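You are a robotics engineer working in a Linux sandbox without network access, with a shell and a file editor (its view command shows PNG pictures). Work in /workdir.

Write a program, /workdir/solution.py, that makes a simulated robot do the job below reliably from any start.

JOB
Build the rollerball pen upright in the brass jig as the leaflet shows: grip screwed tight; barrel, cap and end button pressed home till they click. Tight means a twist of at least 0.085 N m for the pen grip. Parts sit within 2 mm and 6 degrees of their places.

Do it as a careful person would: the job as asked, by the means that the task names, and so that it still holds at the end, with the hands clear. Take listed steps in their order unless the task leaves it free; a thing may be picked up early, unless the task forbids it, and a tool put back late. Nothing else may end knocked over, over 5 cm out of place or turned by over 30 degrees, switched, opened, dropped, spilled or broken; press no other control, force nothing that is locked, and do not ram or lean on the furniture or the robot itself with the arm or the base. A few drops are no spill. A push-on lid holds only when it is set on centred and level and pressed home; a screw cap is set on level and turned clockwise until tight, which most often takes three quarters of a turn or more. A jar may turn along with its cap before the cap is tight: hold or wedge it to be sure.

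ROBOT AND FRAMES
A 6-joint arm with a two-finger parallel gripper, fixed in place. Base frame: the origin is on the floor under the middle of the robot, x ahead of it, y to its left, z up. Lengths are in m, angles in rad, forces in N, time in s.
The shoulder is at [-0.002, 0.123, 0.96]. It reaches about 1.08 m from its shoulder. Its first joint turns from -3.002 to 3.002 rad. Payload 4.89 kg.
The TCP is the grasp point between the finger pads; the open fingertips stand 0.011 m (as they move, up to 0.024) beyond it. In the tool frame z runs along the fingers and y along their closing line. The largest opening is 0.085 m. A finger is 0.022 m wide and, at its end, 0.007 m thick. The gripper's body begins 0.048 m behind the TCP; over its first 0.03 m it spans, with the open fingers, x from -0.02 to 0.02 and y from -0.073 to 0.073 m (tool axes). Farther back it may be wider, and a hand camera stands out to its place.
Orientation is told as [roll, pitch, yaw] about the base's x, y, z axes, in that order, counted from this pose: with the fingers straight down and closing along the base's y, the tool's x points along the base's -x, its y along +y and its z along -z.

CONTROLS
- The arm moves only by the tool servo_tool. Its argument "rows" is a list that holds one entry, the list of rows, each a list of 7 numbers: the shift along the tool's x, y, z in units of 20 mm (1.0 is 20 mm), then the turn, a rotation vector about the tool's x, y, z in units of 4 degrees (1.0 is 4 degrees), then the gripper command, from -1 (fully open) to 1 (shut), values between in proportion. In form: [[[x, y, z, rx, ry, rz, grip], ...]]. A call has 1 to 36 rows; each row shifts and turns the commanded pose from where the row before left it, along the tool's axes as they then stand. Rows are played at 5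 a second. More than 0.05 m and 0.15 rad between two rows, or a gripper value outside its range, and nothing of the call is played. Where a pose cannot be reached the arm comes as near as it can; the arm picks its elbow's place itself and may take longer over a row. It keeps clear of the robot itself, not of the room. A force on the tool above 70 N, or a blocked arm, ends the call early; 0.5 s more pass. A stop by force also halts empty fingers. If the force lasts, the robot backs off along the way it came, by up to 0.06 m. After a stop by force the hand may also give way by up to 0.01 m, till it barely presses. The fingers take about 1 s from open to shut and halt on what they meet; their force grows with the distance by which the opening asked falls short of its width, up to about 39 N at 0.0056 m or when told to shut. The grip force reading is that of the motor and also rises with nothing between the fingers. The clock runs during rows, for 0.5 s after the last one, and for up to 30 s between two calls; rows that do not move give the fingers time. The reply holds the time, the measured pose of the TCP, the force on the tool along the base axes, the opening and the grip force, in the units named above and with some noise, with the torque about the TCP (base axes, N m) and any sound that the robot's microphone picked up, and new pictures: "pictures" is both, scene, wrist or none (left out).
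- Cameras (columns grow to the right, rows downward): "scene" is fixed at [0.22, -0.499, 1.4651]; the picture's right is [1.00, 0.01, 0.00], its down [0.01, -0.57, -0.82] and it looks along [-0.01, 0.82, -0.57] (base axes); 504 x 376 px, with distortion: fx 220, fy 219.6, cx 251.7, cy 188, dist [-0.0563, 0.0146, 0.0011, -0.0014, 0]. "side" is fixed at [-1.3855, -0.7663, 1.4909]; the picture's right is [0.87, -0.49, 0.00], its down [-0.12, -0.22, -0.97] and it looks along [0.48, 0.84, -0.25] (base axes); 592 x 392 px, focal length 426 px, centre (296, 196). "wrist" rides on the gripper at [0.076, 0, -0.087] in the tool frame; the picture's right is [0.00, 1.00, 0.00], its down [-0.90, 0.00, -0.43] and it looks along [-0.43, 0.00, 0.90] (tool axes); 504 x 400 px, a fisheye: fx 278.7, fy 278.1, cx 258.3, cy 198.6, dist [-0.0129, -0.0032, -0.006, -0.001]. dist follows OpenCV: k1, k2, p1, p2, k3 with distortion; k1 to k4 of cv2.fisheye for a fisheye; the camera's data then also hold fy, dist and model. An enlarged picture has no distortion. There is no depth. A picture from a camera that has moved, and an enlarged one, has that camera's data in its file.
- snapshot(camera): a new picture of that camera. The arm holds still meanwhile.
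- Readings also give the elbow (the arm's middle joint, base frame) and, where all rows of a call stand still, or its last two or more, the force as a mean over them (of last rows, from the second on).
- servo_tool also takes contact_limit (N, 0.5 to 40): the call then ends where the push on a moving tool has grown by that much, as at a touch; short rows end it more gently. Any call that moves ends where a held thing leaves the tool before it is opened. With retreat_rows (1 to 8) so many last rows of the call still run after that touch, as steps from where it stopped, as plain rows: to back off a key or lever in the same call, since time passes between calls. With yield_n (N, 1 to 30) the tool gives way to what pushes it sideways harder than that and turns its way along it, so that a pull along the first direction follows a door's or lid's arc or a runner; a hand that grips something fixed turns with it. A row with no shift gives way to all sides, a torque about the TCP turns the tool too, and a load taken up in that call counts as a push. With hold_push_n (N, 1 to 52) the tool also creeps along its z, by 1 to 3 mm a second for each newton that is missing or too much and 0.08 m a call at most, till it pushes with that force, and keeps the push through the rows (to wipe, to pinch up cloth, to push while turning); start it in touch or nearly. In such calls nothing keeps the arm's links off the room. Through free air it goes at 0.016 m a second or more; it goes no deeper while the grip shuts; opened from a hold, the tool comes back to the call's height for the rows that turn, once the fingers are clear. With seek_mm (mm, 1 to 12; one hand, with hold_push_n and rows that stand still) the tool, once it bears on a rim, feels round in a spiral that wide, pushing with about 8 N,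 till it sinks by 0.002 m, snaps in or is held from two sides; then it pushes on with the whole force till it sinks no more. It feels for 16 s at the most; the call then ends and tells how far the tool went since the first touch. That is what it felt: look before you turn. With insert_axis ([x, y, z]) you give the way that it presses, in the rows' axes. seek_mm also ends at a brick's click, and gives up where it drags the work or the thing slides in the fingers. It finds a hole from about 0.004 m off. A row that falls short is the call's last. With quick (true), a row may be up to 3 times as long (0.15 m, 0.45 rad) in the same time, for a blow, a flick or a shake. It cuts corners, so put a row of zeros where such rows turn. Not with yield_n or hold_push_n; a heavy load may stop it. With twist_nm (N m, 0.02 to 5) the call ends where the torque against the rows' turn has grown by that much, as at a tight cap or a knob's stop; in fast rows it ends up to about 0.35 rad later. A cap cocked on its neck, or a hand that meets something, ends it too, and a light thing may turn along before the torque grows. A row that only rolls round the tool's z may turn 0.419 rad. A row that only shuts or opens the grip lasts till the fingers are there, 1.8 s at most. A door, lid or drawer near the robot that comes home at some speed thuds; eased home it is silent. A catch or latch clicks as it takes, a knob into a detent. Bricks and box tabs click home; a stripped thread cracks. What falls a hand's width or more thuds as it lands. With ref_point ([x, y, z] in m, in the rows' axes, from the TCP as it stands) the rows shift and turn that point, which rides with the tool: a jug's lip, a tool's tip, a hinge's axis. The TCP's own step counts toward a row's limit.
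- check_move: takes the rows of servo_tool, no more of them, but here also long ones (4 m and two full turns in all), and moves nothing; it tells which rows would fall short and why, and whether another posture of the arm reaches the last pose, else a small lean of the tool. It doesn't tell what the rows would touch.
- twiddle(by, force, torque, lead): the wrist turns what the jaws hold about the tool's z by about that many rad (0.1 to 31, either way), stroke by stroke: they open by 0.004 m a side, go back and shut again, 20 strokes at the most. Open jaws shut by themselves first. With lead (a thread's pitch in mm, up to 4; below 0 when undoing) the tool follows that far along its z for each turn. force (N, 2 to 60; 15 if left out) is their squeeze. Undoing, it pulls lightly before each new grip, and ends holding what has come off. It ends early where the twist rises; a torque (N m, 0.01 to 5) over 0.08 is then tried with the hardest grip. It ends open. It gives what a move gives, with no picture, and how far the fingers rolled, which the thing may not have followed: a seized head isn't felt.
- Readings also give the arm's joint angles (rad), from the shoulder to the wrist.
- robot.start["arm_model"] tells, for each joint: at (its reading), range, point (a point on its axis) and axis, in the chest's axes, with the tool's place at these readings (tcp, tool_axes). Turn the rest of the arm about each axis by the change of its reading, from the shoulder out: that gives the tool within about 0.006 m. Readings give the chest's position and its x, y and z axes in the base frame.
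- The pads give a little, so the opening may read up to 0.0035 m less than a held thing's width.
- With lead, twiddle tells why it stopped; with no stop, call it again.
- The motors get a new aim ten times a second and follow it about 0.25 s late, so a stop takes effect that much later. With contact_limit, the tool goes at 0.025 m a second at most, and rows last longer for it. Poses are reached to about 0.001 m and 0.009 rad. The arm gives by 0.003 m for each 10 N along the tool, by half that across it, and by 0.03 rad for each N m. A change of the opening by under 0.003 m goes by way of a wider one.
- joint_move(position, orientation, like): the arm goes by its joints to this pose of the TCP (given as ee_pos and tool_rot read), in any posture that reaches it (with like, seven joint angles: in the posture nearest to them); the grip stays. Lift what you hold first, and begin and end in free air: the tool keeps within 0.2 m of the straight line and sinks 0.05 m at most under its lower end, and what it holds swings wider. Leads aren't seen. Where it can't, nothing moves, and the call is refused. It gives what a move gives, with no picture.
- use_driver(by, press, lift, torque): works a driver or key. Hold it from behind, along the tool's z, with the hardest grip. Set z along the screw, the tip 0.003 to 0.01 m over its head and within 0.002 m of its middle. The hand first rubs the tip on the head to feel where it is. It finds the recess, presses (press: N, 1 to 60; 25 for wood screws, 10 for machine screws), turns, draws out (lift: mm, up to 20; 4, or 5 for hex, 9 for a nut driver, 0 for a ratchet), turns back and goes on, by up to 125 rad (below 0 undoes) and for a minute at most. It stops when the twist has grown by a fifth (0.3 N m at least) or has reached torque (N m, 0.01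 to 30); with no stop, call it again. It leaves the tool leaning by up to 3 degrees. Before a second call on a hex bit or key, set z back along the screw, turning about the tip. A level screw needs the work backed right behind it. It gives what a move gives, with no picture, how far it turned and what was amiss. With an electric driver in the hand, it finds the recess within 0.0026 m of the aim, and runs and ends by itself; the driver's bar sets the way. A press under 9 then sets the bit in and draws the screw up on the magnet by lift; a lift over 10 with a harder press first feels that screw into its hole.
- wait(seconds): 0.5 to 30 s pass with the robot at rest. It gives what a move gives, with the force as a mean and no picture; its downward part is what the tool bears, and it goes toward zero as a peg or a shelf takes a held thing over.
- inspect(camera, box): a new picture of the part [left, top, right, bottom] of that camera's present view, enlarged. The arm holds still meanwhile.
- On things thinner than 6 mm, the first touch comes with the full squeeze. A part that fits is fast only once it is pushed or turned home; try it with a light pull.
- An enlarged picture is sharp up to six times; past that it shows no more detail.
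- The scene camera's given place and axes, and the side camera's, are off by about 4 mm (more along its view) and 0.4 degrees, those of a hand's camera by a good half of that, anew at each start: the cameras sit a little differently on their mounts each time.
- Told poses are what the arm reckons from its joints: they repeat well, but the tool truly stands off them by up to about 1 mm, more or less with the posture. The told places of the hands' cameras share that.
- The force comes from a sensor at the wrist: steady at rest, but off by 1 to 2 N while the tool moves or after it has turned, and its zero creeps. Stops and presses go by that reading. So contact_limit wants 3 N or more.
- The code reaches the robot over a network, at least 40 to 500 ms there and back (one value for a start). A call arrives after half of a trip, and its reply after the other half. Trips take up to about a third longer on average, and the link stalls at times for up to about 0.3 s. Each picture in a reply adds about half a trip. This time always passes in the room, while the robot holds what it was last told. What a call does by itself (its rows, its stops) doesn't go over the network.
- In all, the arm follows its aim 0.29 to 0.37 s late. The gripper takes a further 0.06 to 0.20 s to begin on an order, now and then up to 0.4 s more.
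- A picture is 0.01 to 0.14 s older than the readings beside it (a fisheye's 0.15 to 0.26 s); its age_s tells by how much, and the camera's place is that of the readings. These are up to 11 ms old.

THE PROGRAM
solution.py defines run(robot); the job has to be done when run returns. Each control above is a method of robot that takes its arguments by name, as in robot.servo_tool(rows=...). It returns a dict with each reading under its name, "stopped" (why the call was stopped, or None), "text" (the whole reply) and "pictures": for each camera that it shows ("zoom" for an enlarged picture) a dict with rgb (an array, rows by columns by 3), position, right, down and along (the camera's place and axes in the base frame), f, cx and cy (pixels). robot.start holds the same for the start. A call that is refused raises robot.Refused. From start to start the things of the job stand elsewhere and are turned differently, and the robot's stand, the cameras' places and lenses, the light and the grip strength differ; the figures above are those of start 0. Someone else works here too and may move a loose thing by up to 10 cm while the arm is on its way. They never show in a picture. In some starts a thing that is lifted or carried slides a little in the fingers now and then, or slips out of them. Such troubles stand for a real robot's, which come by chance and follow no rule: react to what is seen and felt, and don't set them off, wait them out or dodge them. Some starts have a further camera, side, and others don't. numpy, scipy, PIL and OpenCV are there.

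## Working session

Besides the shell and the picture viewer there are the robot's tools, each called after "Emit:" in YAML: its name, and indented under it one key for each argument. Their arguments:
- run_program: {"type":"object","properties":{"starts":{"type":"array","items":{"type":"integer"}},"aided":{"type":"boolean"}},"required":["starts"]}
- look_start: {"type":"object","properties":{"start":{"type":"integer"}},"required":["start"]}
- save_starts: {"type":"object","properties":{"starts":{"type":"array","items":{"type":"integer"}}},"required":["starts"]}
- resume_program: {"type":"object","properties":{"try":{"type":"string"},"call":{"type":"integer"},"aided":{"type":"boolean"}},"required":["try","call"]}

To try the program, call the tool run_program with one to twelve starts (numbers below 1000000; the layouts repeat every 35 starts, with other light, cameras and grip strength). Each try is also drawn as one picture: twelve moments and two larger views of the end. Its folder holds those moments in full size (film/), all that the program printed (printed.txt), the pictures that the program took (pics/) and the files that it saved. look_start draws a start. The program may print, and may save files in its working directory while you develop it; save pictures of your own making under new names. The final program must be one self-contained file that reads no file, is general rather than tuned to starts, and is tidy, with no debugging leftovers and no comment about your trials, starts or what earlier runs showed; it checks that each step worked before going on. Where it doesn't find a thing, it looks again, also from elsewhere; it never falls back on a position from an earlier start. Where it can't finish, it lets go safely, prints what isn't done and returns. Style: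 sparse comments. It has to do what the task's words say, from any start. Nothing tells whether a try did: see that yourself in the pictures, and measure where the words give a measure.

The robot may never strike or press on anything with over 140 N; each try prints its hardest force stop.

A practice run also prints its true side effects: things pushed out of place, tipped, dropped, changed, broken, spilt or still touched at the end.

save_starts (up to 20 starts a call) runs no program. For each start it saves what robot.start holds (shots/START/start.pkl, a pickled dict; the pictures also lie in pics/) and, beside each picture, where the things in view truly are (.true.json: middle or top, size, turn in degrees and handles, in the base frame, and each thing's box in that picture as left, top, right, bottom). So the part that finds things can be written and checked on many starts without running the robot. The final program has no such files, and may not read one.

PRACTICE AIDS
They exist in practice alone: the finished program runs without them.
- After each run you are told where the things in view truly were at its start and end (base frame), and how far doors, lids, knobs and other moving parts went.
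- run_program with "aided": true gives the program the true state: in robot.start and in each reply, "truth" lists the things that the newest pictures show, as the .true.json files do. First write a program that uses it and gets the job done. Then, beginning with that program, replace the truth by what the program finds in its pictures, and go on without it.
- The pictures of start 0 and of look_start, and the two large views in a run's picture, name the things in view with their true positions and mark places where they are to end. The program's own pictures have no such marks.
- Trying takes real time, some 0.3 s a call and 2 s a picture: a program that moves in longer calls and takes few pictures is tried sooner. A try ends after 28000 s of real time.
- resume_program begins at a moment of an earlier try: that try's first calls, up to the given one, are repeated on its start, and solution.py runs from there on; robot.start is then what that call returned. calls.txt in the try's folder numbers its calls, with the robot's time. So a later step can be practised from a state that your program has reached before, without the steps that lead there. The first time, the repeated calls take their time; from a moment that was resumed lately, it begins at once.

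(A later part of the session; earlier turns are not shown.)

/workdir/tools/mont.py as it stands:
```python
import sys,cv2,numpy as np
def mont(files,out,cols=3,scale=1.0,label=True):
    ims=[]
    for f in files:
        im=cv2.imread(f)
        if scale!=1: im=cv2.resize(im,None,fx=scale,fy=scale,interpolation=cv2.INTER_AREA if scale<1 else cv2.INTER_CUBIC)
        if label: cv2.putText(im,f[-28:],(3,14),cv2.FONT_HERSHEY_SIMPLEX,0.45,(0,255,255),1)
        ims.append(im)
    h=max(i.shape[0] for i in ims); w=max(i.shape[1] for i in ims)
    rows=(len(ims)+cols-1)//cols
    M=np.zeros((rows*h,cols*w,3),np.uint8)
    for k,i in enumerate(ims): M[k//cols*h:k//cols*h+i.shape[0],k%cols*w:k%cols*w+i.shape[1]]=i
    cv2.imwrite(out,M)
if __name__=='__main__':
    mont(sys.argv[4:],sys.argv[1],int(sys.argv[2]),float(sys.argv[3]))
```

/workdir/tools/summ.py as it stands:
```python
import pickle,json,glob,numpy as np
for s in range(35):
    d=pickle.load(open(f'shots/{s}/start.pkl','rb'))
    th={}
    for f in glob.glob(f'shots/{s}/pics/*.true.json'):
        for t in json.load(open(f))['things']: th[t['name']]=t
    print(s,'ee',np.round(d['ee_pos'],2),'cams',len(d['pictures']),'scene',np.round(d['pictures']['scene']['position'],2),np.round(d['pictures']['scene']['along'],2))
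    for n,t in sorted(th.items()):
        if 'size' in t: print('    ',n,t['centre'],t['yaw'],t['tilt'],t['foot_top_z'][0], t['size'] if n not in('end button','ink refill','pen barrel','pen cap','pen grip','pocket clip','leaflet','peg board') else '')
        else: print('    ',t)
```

View /workdir/tmp/m.png

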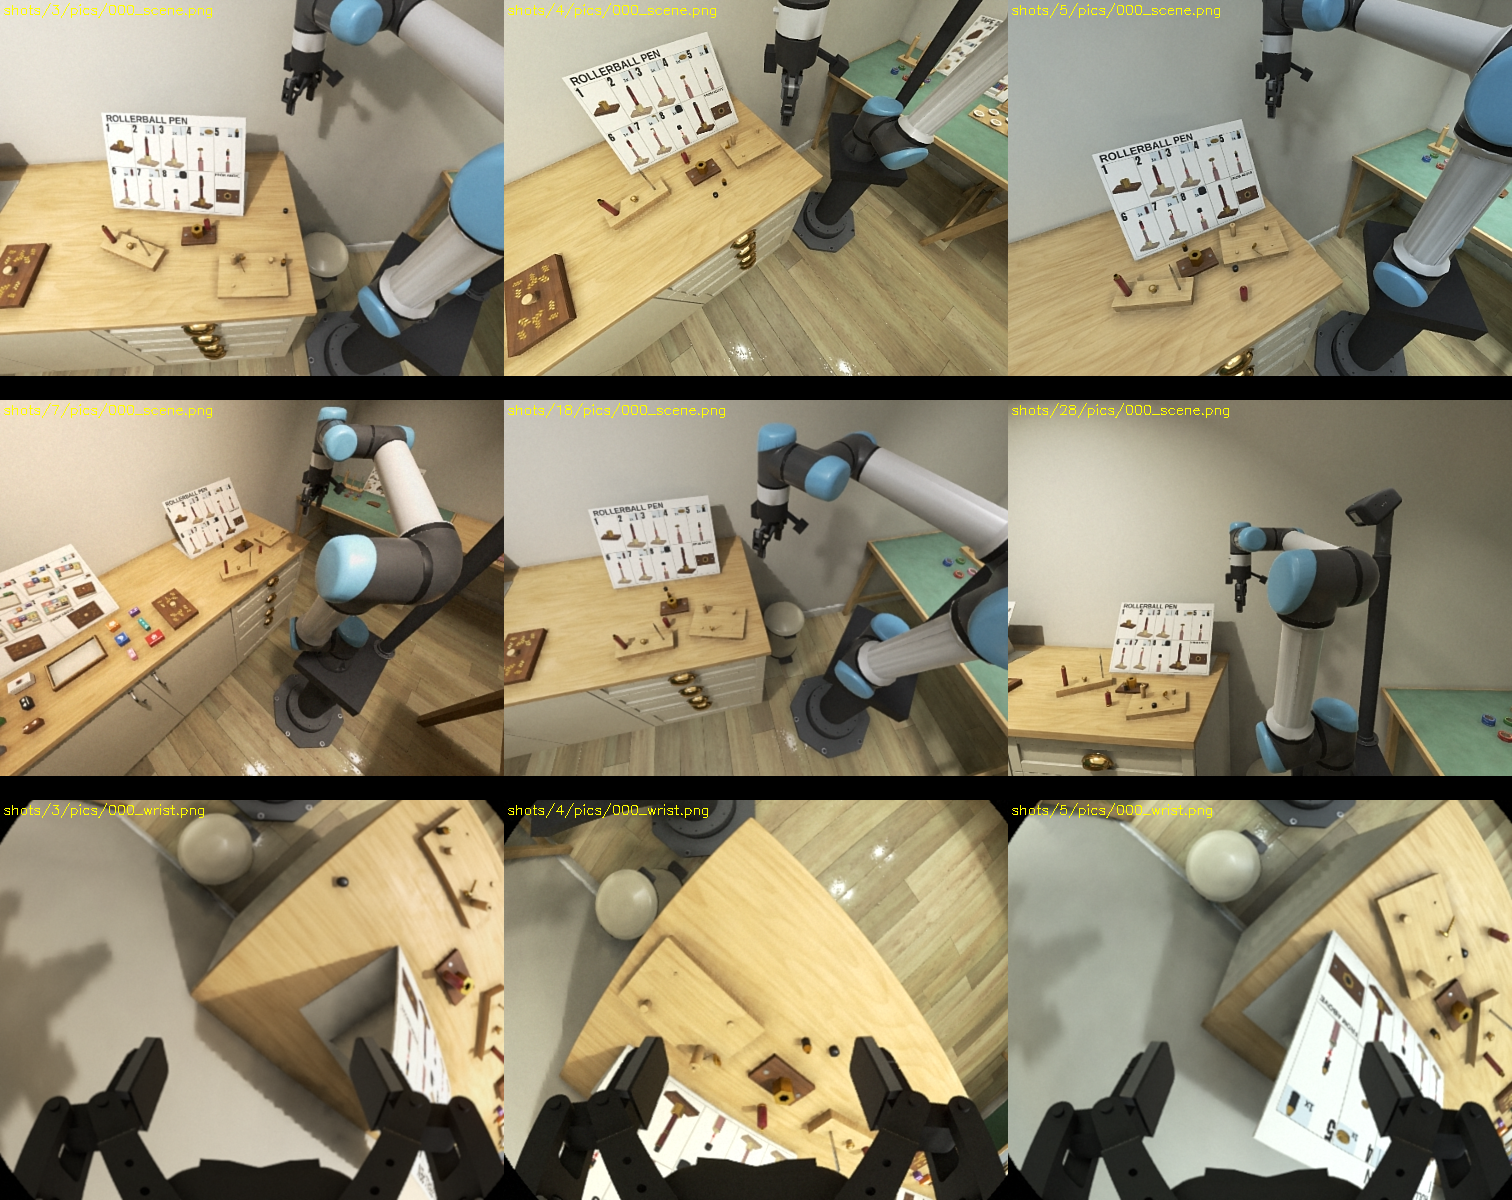

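```bash
cd /workdir; cat > solution.py <<'E'
import numpy as np
def run(robot):
    print(robot.start.keys())
    print(robot.start.get('truth'))
    r=robot.inspect(camera='scene',box=[95,105,255,220]); print(r['text'])
    for box in ([100,120,160,170],[150,120,210,170],[190,120,250,170],[100,165,160,215],[150,165,210,215],[190,165,250,215],[95,215,175,275],[170,205,230,255],[210,240,300,305]):
        r=robot.inspect(camera='scene',box=box)
    print({k:(v if k!='rgb' else v.shape) for k,v in r['pictures']['zoom'].items()})
    print(r.get('truth'))
E
```

```text
(no output)
```

Emit:
run_program:
  starts: [3]
  aided: true

```text
start 3: the program ran to its end; ended at 5 s after 10 calls; force stops 0; side effects: none; picture: runs/004_start3/film.png
truly, at the start (base frame, m): ink refill middle [0.671, 0.425, 0.967], turned -160.0 degrees; trim ring middle [0.728, 0.445, 0.94], turned -160.0 degrees; pocket clip middle [0.456, 0.271, 0.925], turned 64.0 degrees; pen barrel middle [0.784, 0.466, 0.955], turned -160.0 degrees; pen grip middle [0.38, 0.201, 0.933], turned 109.0 degrees; pen cap middle [0.618, 0.255, 0.94], turned -39.0 degrees; end button middle [0.486, 0.046, 0.907], turned 137.0 degrees; leaflet middle [0.8, 0.196, 1.033], turned -143.0 degrees
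truly, at the end (base frame, m): ink refill middle [0.671, 0.425, 0.967], turned -160.0 degrees; trim ring middle [0.728, 0.445, 0.94], turned -160.0 degrees; pocket clip middle [0.456, 0.271, 0.925], turned 64.0 degrees; pen barrel middle [0.784, 0.466, 0.955], turned -160.0 degrees; pen grip middle [0.38, 0.201, 0.933], turned 109.0 degrees; pen cap middle [0.618, 0.255, 0.94], turned -39.0 degrees; end button middle [0.486, 0.046, 0.907], turned 137.0 degrees; leaflet middle [0.8, 0.196, 1.033], turned -143.0 degrees
': [0.006, 0.006, 0.123], 'yaw': -160.0, 'tilt': 0, 'foot_top_z': [0.906, 1.029]}, {'name': 'trim ring', 'centre': [0.728, 0.445, 0.94], 'size': [0.018, 0.018, 0.004], 'yaw': -160.0, 'tilt': 0, 'foot_top_z': [0.938, 0.942]}, {'name': 'pocket clip', 'centre': [0.456, 0.271, 0.925], 'size': [0.02, 0.018, 0.038], 'yaw': 64.0, 'tilt': 87, 'foot_top_z': [0.912, 0.938]}, {'name': 'pen barrel', 'centre': [0.784, 0.466, 0.955], 'size': [0.014, 0.016, 0.098], 'yaw': -160.0, 'tilt': 0, 'foot_top_z': [0.906, 1.004]}, {'name': 'pen grip', 'centre': [0.38, 0.201, 0.933], 'size': [0.014, 0.014, 0.03], 'yaw': 109.0, 'tilt': 0, 'foot_top_z': [0.918, 0.948]}, {'name': 'pen cap', 'centre': [0.618, 0.255, 0.94], 'size': [0.018, 0.018, 0.057], 'yaw': -39.0, 'tilt': 0, 'foot_top_z': [0.912, 0.969]}, {'name': 'end button', 'centre': [0.486, 0.046, 0.907], 'size': [0.016, 0.016, 0.014], 'yaw': 137.0, 'tilt': 0, 'foot_top_z': [0.9, 0.914]}, {'name': 'leaflet', 'centre': [0.8, 0.196, 1.033], 'size': [0.42, 0.193, 0.265], 'yaw': -143.0, 'tilt': 0, 'foot_top_z': [0.9, 1.165]}]
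3.09 times; it has an f, cx and cy of its own
{'position': array([0.2205, 0.4994, 1.6248]), 'right': array([-0.7511, -0.6602,  0.    ]), 'down': array([-0.5036,  0.5729, -0.6467]), 'along': array([ 0.427 , -0.4857, -0.7627]), 'f': 1536.6, 'cx': 232.9, 'cy': -284.8, 'age_s': 0.092, 'rgb': (376, 504, 3)}
[{'name': 'ink refill', 'centre': [0.671, 0.425, 0.967], 'size': [0.006, 0.006, 0.123], 'yaw': -160.0, 'tilt': 0, 'foot_top_z': [0.906, 1.029]}, {'name': 'trim ring', 'centre': [0.728, 0.445, 0.94], 'size': [0.018, 0.018, 0.004], 'yaw': -160.0, 'tilt': 0, 'foot_top_z': [0.938, 0.942]}, {'name': 'pocket clip', 'centre': [0.456, 0.271, 0.925], 'size': [0.02, 0.018, 0.038], 'yaw': 64.0, 'tilt': 87, 'foot_top_z': [0.912, 0.938]}, {'name': 'pen barrel', 'centre': [0.784, 0.466, 0.955], 'size': [0.014, 0.016, 0.098], 'yaw': -160.0, 'tilt': 0, 'foot_top_z': [0.906, 1.004]}, {'name': 'pen grip', 'centre': [0.38, 0.201, 0.933], 'size': [0.014, 0.014, 0.03], 'yaw': 109.0, 'tilt': 0, 'foot_top_z': [0.918, 0.948]}, {'name': 'pen cap', 'centre': [0.618, 0.255, 0.94], 'size': [0.018, 0.018, 0.057], 'yaw': -39.0, 'tilt': 0, 'foot_top_z': [0.912, 0.969]}, {'name': 'end button', 'centre': [0.486, 0.046, 0.907], 'size': [0.016, 0.016, 0.014], 'yaw': 137.0, 'tilt': 0, 'foot_top_z': [0.9, 0.914]}, {'name': 'leaflet', 'centre': [0.8, 0.196, 1.033], 'size': [0.42, 0.193, 0.265], 'yaw': -143.0, 'tilt': 0, 'foot_top_z': [0.9, 1.165]}]
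```

```bash
cd /workdir; ls -R runs/004_start3; cat runs/004_start3/calls.txt; python3 tools/mont.py tmp/m.png 3 1 runs/004_start3/pics/*zoom*.png
```

```text
runs/004_start3:
calls.txt
film
film.png
pics
printed.txt
solution.py

runs/004_start3/film:
00_0s.png
01_0s.png
02_0s.png
03_0s.png
04_0s.png
05_0s.png
06_5s.png
07_5s.png
08_5s.png
09_5s.png
10_5s.png
11_5s.png

runs/004_start3/pics:
000_scene.json
000_scene.png
000_side.json
000_side.png
000_wrist.json
000_wrist.png
001_zoom.json
001_zoom.png
002_zoom.json
002_zoom.png
003_zoom.json
003_zoom.png
004_zoom.json
004_zoom.png
005_zoom.json
005_zoom.png
006_zoom.json
006_zoom.png
007_zoom.json
007_zoom.png
008_zoom.json
008_zoom.png
009_zoom.json
009_zoom.png
010_zoom.json
010_zoom.png
1 0.2 s inspect
2 0.6 s inspect
3 1.1 s inspect
4 1.6 s inspect
5 2.0 s inspect
6 2.5 s inspect
7 3.0 s inspect
8 3.4 s inspect
9 3.9 s inspect
10 4.3 s inspect
```

View /workdir/tmp/m.png

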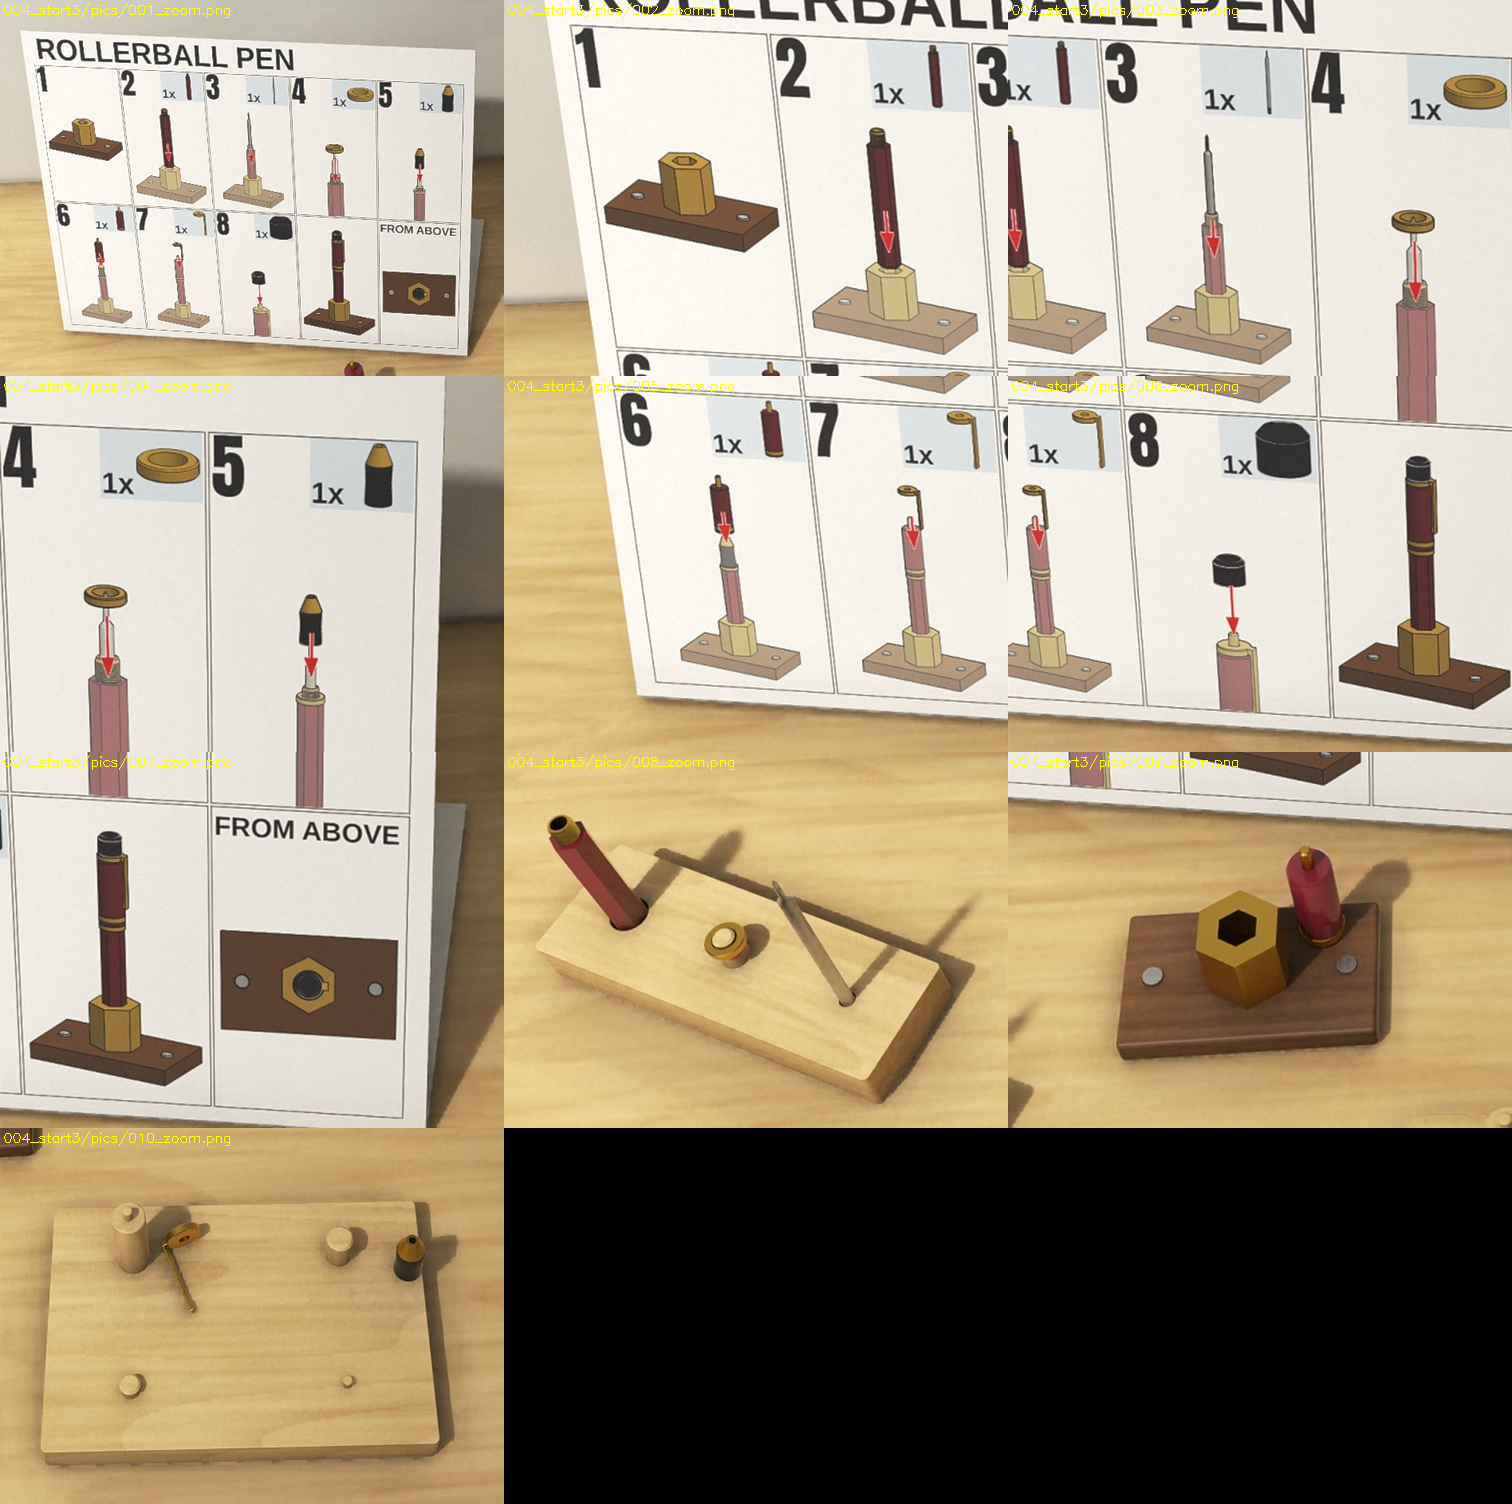

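View /workdir/runs/004_start3/film.png

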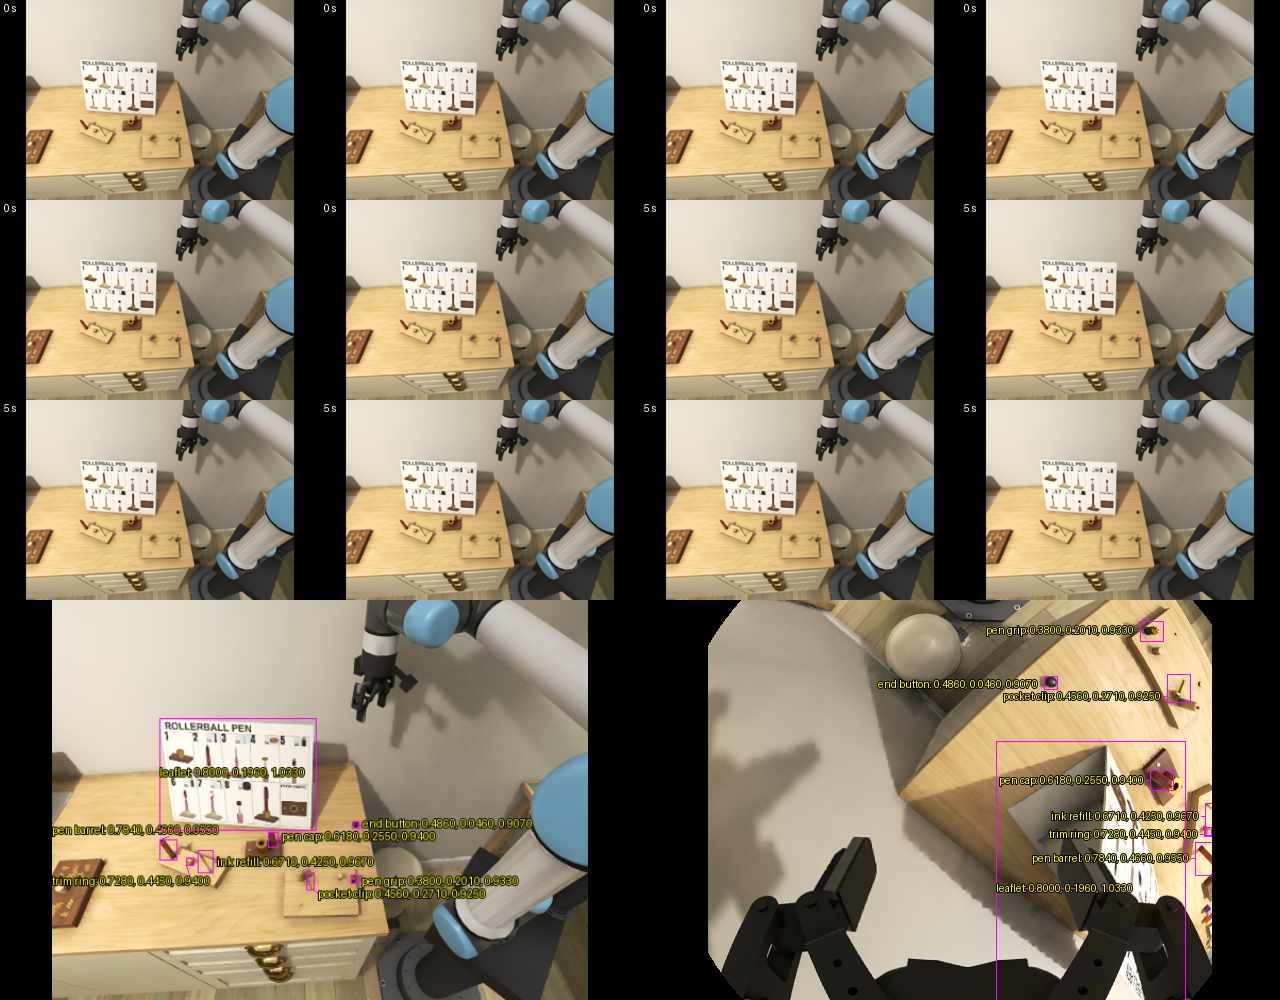

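```bash
cd /workdir
mkdir -p dev; cat > dev/base.py <<'E'
import numpy as np, pickle, time
from scipy.spatial.transform import Rotation as Rot
R0=np.diag([-1.,1,-1])
def rv(v): return Rot.from_rotvec(v).as_matrix()
def Rz(a): return rv([0,0,a])
def unit(v): v=np.asarray(v,float); return v/np.linalg.norm(v)
def down(yaw,tilt=0.0):
    """tool pose: heading yaw (camera behind), fingers leaning forward by tilt"""
    return Rz(yaw)@rv([0,-tilt,0])@R0
CAM=np.array([0.076,0,-0.087])
def project(pic,P):
    d=np.atleast_2d(P)-pic['position']
    x,y,z=d@pic['right'],d@pic['down'],d@pic['along']
    if pic.get('model')=='fisheye':
        r=np.hypot(x,y); t=np.arctan2(r,z); k=pic['dist']
        s=t*(1+k[0]*t**2+k[1]*t**4+k[2]*t**6+k[3]*t**8)/np.maximum(r,1e-12)
        u,v=x*s,y*s
    else:
        u,v=x/z,y/z
        if pic.get('model')=='radial':
            k1,k2,p1,p2,k3=pic['dist']; q=u*u+v*v; g=1+k1*q+k2*q*q+k3*q**3
            u,v=u*g+2*p1*u*v+p2*(q+2*u*u), v*g+p1*(q+2*v*v)+2*p2*u*v
    return np.c_[pic['f']*u+pic['cx'],pic.get('fy',pic['f'])*v+pic['cy']]
class Arm:
    def __init__(s,robot):
        s.r=robot; s.last=robot.start; s.g=-1.0; s.log=[]
        s.wrist=robot.start['pictures'].get('wrist')
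        if s.wrist is not None:
            p,R=s.pose(); w=s.wrist
            s.cp=R.T@(w['position']-p); s.cR=R.T@np.c_[w['right'],w['down'],w['along']]
    def pose(s):
        return np.array(s.last['ee_pos']),Rot.from_euler('xyz',s.last['tool_rot']).as_matrix()@R0
    def rows(s,p,R,step=0.03,turn=0.12,start=None):
        p0,Ra=start or s.pose(); w=Rot.from_matrix(Ra.T@R).as_rotvec()
        n=max(1,int(np.ceil(max(np.linalg.norm(p-p0)/step,np.linalg.norm(w)/turn))))
        return [[*((Ra@rv(w*k/n)).T@(p-p0)/n/0.02),*(w/n/np.radians(4)),s.g] for k in range(n)]
    def play(s,rows,**kw):
        for i in range(0,len(rows),36):
            s.last=s.r.servo_tool(rows=[[[float(x) for x in r] for r in rows[i:i+36]]],**kw)
            if s.last['stopped']: break
        return s.last
    def move(s,p,R,step=0.03,turn=0.12,hold=1,**kw):
        p=np.asarray(p,float)
        r=s.play(s.rows(p,R,step,turn)+[[0]*6+[s.g]]*hold,**kw)
        q,Q=s.pose()
        print('move err mm',np.round((q-p)*1e3,1),'deg',np.round(np.degrees(Rot.from_matrix(Q@R.T).as_rotvec()),2),r['stopped'],r['contact_force'],'t',r['t'])
        return r
    def grip(s,w,hold=0):
        s.g=float(np.clip(1-2*w/0.085,-1,1)); return s.play([[0]*6+[s.g]]*(1+hold))
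    def zoom(s,P,half,tag=''):
        p,R=s.pose(); w=dict(s.wrist); C=R@s.cR
        w.update(position=p+R@s.cp,right=C[:,0],down=C[:,1],along=C[:,2])
        u,v=project(w,P)[0]; h=max(42,half/np.linalg.norm(P-w['position'])*w['f'])
        r=s.r.inspect(camera='wrist',box=[float(u-h),float(v-h*.794),float(u+h),float(v+h*.794)])
        z=r['pictures']['zoom']; s.log.append(dict(tag=tag,pic=z,p=p,R=R,P=P,truth=r.get('truth')))
        return z
    def save(s): pickle.dump(s.log,open('log.pkl','wb'))
E
cat > dev/e1.py <<'E'
def run(robot):
    import os; print(os.getcwd(), os.listdir('.'))
    A=Arm(robot); T={t['name']:np.array(t['centre']) for t in robot.start['truth']}
    print(A.cp,A.cR)
    p,R=A.pose(); A.move(p+[0,0,0.05],R)
    print(A.last['text'])
    def look(P,yaw,tilt,back,half,tag):
        R=down(yaw,tilt); A.move(P-R[:,2]*back,R,hold=2); A.zoom(P,half,tag)
    A.move([0.45,0.2,1.2],down(0.5))
    for n,half in (('pocket clip',0.03),('pen grip',0.025)):
        for yaw in (0.0,1.2,2.2,-1.0):
            look(T[n],yaw,0,0.075,half,n)
    J=np.array([0.615,0.283,0.94])
    A.move([0.55,0.28,1.08],down(-0.8))
    for yaw in (-0.8,0.2,-1.6):
        look(J+[0,0,0.01],yaw,0,0.06,0.05,'jig')
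    A.move([0.62,0.38,1.12],down(0.4))
    for n in ('ink refill','trim ring','pen barrel'):
        P=T[n].copy(); P[2]={'ink refill':1.02,'trim ring':0.94,'pen barrel':0.995}[n]
        R=down(0.3,0.45); A.move(P-R[:,2]*(0.04 if n!='trim ring' else 0.12),R,hold=2); A.zoom(P,0.02,n)
        A.zoom(T[n],0.06,n)
        p,R=A.pose(); A.move([p[0]-0.02,p[1],1.09],R)
    print(A.last['text'])
    A.save()
E
cat dev/base.py dev/e1.py > solution.py
```

```text
(no output)
```

Emit:
run_program:
  starts: [3]
  aided: true

```text
start 3: the program crashed; ended at 37 s after 21 calls; force stops 0; side effects: none; picture: runs/005_start3/film.png
truly, at the start (base frame, m): ink refill middle [0.671, 0.425, 0.967], turned -160.0 degrees; trim ring middle [0.728, 0.445, 0.94], turned -160.0 degrees; pocket clip middle [0.456, 0.271, 0.925], turned 64.0 degrees; pen barrel middle [0.784, 0.466, 0.955], turned -160.0 degrees; pen grip middle [0.38, 0.201, 0.933], turned 109.0 degrees; pen cap middle [0.618, 0.255, 0.94], turned -39.0 degrees; end button middle [0.486, 0.046, 0.907], turned 137.0 degrees; leaflet middle [0.8, 0.196, 1.033], turned -143.0 degrees
truly, at the end (base frame, m): ink refill middle [0.671, 0.425, 0.967], turned -160.0 degrees; trim ring middle [0.728, 0.445, 0.94], turned -160.0 degrees; pocket clip middle [0.456, 0.271, 0.925], turned 64.0 degrees; pen barrel middle [0.784, 0.466, 0.955], turned -160.0 degrees; pen grip middle [0.38, 0.201, 0.933], turned 109.0 degrees; pen cap middle [0.618, 0.255, 0.94], turned -39.0 degrees; end button middle [0.486, 0.046, 0.907], turned 137.0 degrees; peg board middle [0.425, 0.275, 0.934], turned -138.0 degrees; top drawer middle [0.619, 0.301, 0.779], slid to 0.0 (shut 0.0, open 0.475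); leaflet middle [0.8, 0.196, 1.033], turned -143.0 degrees; pen parts block middle [0.728, 0.445, 0.922], turned -160.0 degrees
truly, parts that move: top drawer slides from 0 (shut) to 475 (open) mm: 0 at the start, 0 to 0 on the way, 0 at the end; second drawer slides from 0 (shut) to 475 (open) mm: 0 at the start, 0 to 0 on the way, 0 at the end
-05  1.13839657e-03]
 [-1.00000000e-03 -4.30800000e-01  9.02500000e-01]]
move err mm [-0.2 -0.3  0. ] deg [0. 0. 0.] None [0.4, 0.0, 0.1] t 1.5
t: 1.5
ee_pos: [0.5557, -0.0716, 1.2574]
tool_rot: [0.0, 0.0, 0.002]
contact_force: [0.4, 0.0, 0.1]
torque: [0.01, 0.05, 0.0]
grip_width: 0.0851
grip_force: 0.0
joint angles: [-0.414, 0.017, 0.0, 1.257, 1.276, 1.571, -0.415]
elbow: [0.0702, 0.0031, 1.3851]
joints allow a turn about the tool's z of: [3.316, -2.618]
chest position: [-0.0, -0.0, 0.9599]
chest axes: [[1.0, 0.0, 0.0], [0.0, 1.0, 0.0], [0.0, 0.0, 1.0]]
move err mm [0.4 0.2 0.6] deg [ 0.    0.   -0.06] None [0.6, 0.0, -0.7] t 4.7
move err mm [-0.1 -0.4 -0.6] deg [0.29 0.   0.23] None [-0.2, -0.1, 0.2] t 7.7
move err mm [ 0.1 -0.1  0.7] deg [-0.15 -0.06 -0.29] None [1.4, 0.1, -1.6] t 11.5
move err mm [0. 0. 0.] deg [ 0.    0.   -0.29] None [1.9, 0.0, -2.5] t 15.2
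move err mm [ 0.2  1.2 -0.1] deg [-5.0000e-02 -1.2000e-01 -1.0909e+02] None [1.8, 0.2, -2.8] t 18.8
move err mm [75.8 72.  -7.7] deg [-1.400e-01 -9.400e-01 -1.661e+02] None [2.1, -0.1, -2.9] t 20.5
move err mm [-0.7 -0.7 -0.2] deg [ 0.16 -0.06  0.06] None [1.9, 0.2, -1.5] t 26.1
move err mm [ 0.2  0.2 -0.2] deg [0.12 0.23 0.06] None [2.2, -0.2, -2.2] t 29.8
move err mm [ 0.5  1.6 -0.4] deg [-9.0000e-02 -1.9000e-01 -1.1551e+02] None [2.2, -0.1, -3.2] t 33.3
move err mm [-169.6  -76.1  -72.3] deg [-7.0000e-02 -2.0000e-01 -1.2697e+02] None [1.8, -0.3, -3.3] t 34.9
move err mm [-234.   -78.2   -2.3] deg [ 1.0000e-01 -7.8000e-01 -1.2645e+02] None [2.2, -0.7, -2.6] t 36.1
Traceback (most recent call last):
  File "solution.py", line 73, in run
    look(J+[0,0,0.01],yaw,0,0.06,0.05,'jig')
    ~~~~^^^^^^^^^^^^^^^^^^^^^^^^^^^^^^^^^^^^
  File "solution.py", line 65, in look
    R=down(yaw,tilt); A.move(P-R[:,2]*back,R,hold=2); A.zoom(P,half,tag)
                                                      ~~~~~~^^^^^^^^^^^^
  File "solution.py", line 54, in zoom
    r=s.r.inspect(camera='wrist',box=[float(u-h),float(v-h*.794),float(u+h),float(v+h*.794)])
Refused: -179.6241150958332 is not a number from 0 to 400
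```

```bash
cd /workdir; ls runs; d=$(ls -d runs/* | tail -1); ls $d; python3 tools/mont.py tmp/m.png 3 1 $(ls $d/pics/*zoom*.png | head -9);  python3 tools/mont.py tmp/m2.png 3 1 $(ls $d/pics/*zoom*.png | tail -8)
```

```text
002_start1
004_start3
005_start3
calls.txt
film
film.png
pics
printed.txt
solution.py
```

View /workdir/tmp/m.png

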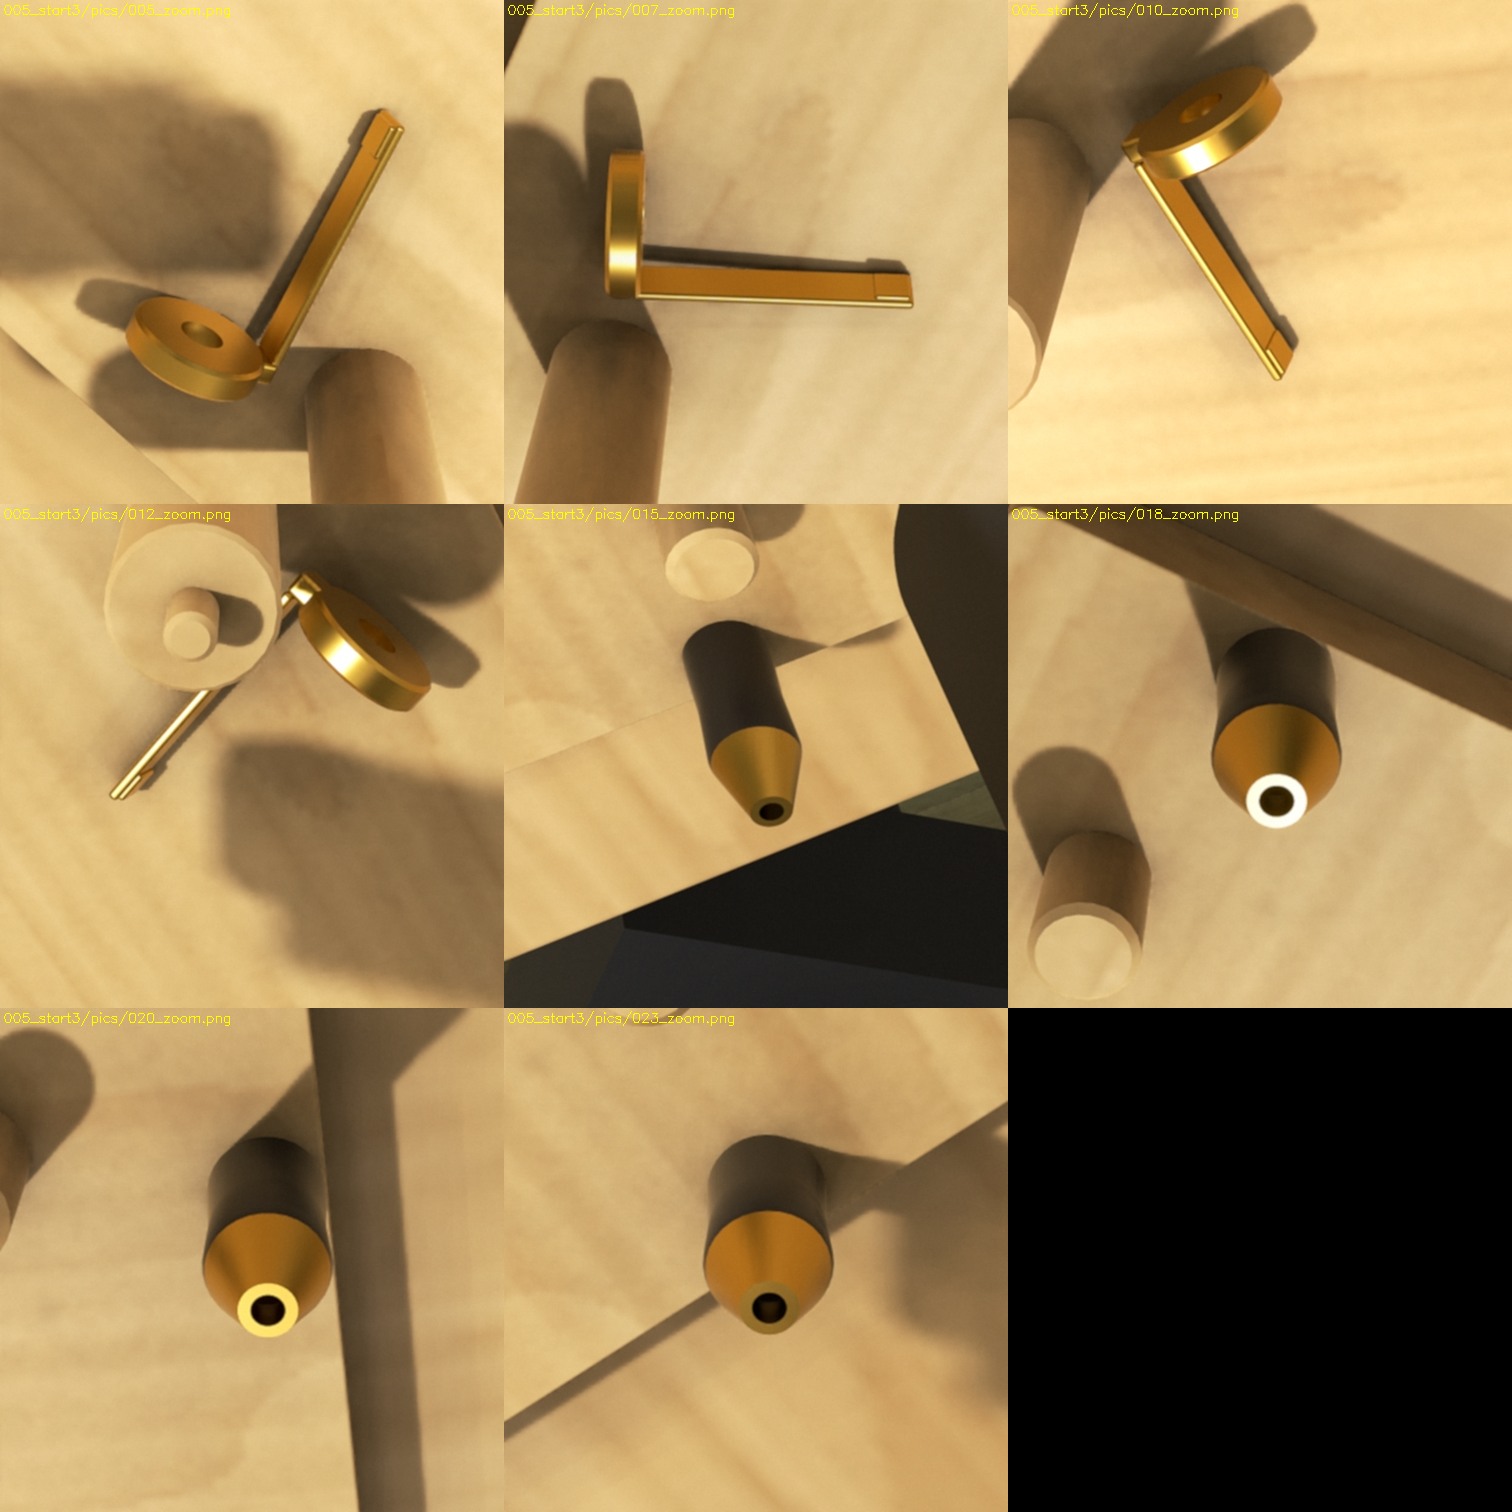

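```bash
cd /workdir; head -c 900 runs/005_start3/printed.txt; cat runs/005_start3/pics/001_zoom.json runs/005_start3/pics/00[2-5]_zoom.json; python3 -c "
import pickle
for s in (0,1,3,7,28):
    d=pickle.load(open(f'shots/{s}/start.pkl','rb')); print(d['arm_model'], d['joint angles'])
"
```

```text
/workdir/runs/005_start3 ['.link', 'solution.py', 'printed.txt', 'pics']
[ 0.07659865  0.0007532  -0.0869    ] [[ 5.99996133e-04 -9.02501995e-01 -4.30803138e-01]
 [ 1.00000320e+00  9.49974033e-05  1.13839657e-03]
 [-1.00000000e-03 -4.30800000e-01  9.02500000e-01]]
move err mm [-0.2 -0.3  0. ] deg [0. 0. 0.] None [0.4, 0.0, 0.1] t 1.5
t: 1.5
ee_pos: [0.5557, -0.0716, 1.2574]
tool_rot: [0.0, 0.0, 0.002]
contact_force: [0.4, 0.0, 0.1]
torque: [0.01, 0.05, 0.0]
grip_width: 0.0851
grip_force: 0.0
joint angles: [-0.414, 0.017, 0.0, 1.257, 1.276, 1.571, -0.415]
elbow: [0.0702, 0.0031, 1.3851]
joints allow a turn about the tool's z of: [3.316, -2.618]
chest position: [-0.0, -0.0, 0.9599]
chest axes: [[1.0, 0.0, 0.0], [0.0, 1.0, 0.0], [0.0, 0.0, 1.0]]
move err mm [0.4 0.2 0.6] deg [ 0.    0.   -0.06] None [0.6, 0.0, -0.7] t 4.7
move err mm [-0.1 -0.4 -0.6] deg [0.29 0.   0.23] None [-0.2, -0.1, 0{"position": [0.3796, 0.2708, 1.0864], "right": [-0.0044, 1.0, 0.0065], "down": [0.9021, 0.0011, 0.4315], "along": [0.4314, 0.0078, -0.9021], "f": 1473.4, "cx": 259.8, "cy": 253.9, "age_s": 0.254}{'at': [0.46565, -0.01326, 0.0, 1.36589, 1.35228, 1.57062, 0.46565], 'range': [[-2.96706, 2.96706], [-1.65806, 1.95477], [0.0, 0.0], [0.03491, 2.86234], [-1.15192, 4.76475], [-2.96706, 2.96706], [-3.05433, 3.05433]], 'point': [[0.06, 0.0, 0.0], [-0.002, 0.1233, 0.0], [-0.002, 0.1233, 0.0], [0.0518, 0.0037, 0.425], [0.3938, 0.1756, 0.5098], [0.3367, 0.289, 0.5098], [0.4261, 0.3339, 0.4098]], 'axis': [[0.0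, 0.0, 1.0], [-0.449, 0.8935, 0.0], [0.0, 0.0, 0.0], [-0.449, 0.8935, 0.0], [0.449, -0.8935, 0.0], [-0.8935, -0.449, 0.0003], [-0.0003, 0.0001, -1.0]], 'slides': [False, False, False, False, False, False, False], 'tcp': [0.426, 0.3339, 0.2678], 'tool_axes': [[-1.0, 0.0, 0.0003], [0.0, 1.0, 0.0001], [-0.0003, 0.0001, -1.0]]} [0.466, -0.014, 0.0, 1.367, 1.353, 1.571, 0.466]
{'at': [0.68417, -0.13474, 0.0, 1.40988, 1.27566, 1.57167, 0.68347], 'range': [[-2.96706, 2.96706], [-1.65806, 1.95477], [0.0, 0.0], [0.03491, 2.86234], [-1.15192, 4.76475], [-2.96706, 2.96706], [-3.05433, 3.05433]], 'point': [[0.06, 0.0, 0.0], [-0.0272, 0.1069, 0.0], [-0.0272, 0.1069, 0.0], [0.0113, -0.0307, 0.4211], [0.3019, 0.2063, 0.5354], [0.2216, 0.3048, 0.5354], [0.2992, 0.3679, 0.4354]], 'axis': [[0.0, 0.0, 1.0], [-0.6321, 0.7749, 0.0], [0.0, 0.0, 0.0], [-0.6321, 0.7749, 0.0], [0.6321, -0.7749, 0.0], [-0.7749, -0.6321, -0.0006], [0.001, -0.0003, -1.0]], 'slides': [False, False, False, False, False, False, False], 'tcp': [0.2994, 0.3679, 0.2934], 'tool_axes': [[-1.0, -0.0008, -0.001], [-0.0008, 1.0, -0.0003], [0.001, -0.0003, -1.0]]} [0.684, -0.134, 0.0, 1.41, 1.276, 1.571, 0.684]
{'at': [-0.41417, -0.00942, 0.0, 1.41494, 1.40569, 1.57115, -0.41486], 'range': [[-2.96706, 2.96706], [-1.65806, 1.95477], [0.0, 0.0], [0.03491, 2.86234], [-1.15192, 4.76475], [-2.96706, 2.96706], [-3.05433, 3.05433]], 'point': [[0.06, 0.0, 0.0], [0.1155, 0.1263, 0.0], [0.1155, 0.1263, 0.0], [0.0591, 0.008, 0.425], [0.4131, -0.1476, 0.4895], [0.4642, -0.0313, 0.4895], [0.5558, -0.0716, 0.3895]], 'axis': [[0.0, 0.0, 1.0], [0.4024, 0.9154, 0.0], [0.0, 0.0, 0.0], [0.4024, 0.9154, 0.0], [-0.4024, -0.9154, 0.0], [-0.9154, 0.4024, -0.0002], [0.0, -0.0004, -1.0]], 'slides': [False, False, False, False, False, False, False], 'tcp':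 [0.5558, -0.0717, 0.2475], 'tool_axes': [[-1.0, -0.0006, 0.0], [-0.0006, 1.0, -0.0004], [0.0, -0.0004, -1.0]]} [-0.414, -0.009, 0.0, 1.415, 1.405, 1.571, -0.415]
{'at': [-0.86132, -0.24731, 0.0, 1.53572, 1.2884, 1.57341, -0.86115], 'range': [[-2.96706, 2.96706], [-1.65806, 1.95477], [0.0, 0.0], [0.03491, 2.86234], [-1.15192, 4.76475], [-2.96706, 2.96706], [-3.05433, 3.05433]], 'point': [[0.06, 0.0, 0.0], [0.1647, 0.0899, 0.0], [0.1647, 0.0899, 0.0], [-0.0025, 0.0835, 0.4121], [0.2428, -0.2021, 0.5213], [0.3391, -0.1194, 0.5213], [0.4041, -0.1954, 0.4213]], 'axis': [[0.0, 0.0, 1.0], [0.7587, 0.6514, 0.0], [0.0, 0.0, 0.0], [0.7587, 0.6514, 0.0], [-0.7587, -0.6514, 0.0], [-0.6514, 0.7587, 0.0], [-0.0019, -0.0017, -1.0]], 'slides': [False, False, False, False, False, False, False], 'tcp': [0.4038, -0.1957, 0.2793], 'tool_axes': [[-1.0, 0.0001, 0.0019], [0.0001, 1.0, -0.0017], [-0.0019, -0.0017, -1.0]]} [-0.862, -0.248, 0.0, 1.536, 1.288, 1.573, -0.86]
{'at': [-1.15977, -0.1761, 0.0, 1.56731, 1.39155, 1.57027, -1.16082], 'range': [[-2.96706, 2.96706], [-1.65806, 1.95477], [0.0, 0.0], [0.03491, 2.86234], [-1.15192, 4.76475], [-2.96706, 2.96706], [-3.05433, 3.05433]], 'point': [[0.06, 0.0, 0.0], [0.1865, 0.0551, 0.0], [0.1865, 0.0551, 0.0], [0.0367, 0.071, 0.4184], [0.1908, -0.2825, 0.4884], [0.3072, -0.2318, 0.4884], [0.3472, -0.3235, 0.3885]], 'axis': [[0.0, 0.0, 1.0], [0.9167, 0.3995, 0.0], [0.0, 0.0, 0.0], [0.9167, 0.3995, 0.0], [-0.9167, -0.3995, 0.0], [-0.3995, 0.9167, -0.0003], [0.0006, 0.0, -1.0]], 'slides': [False, False, False, False, False, False, False], 'tcp': [0.3473, -0.3235, 0.2464], 'tool_axes': [[-1.0, -0.001, -0.0006], [-0.001, 1.0, 0.0], [0.0006, 0.0, -1.0]]} [-1.161, -0.176, 0.0, 1.567, 1.391, 1.571, -1.161]cat: runs/005_start3/pics/001_zoom.json: No such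 file or directory
```

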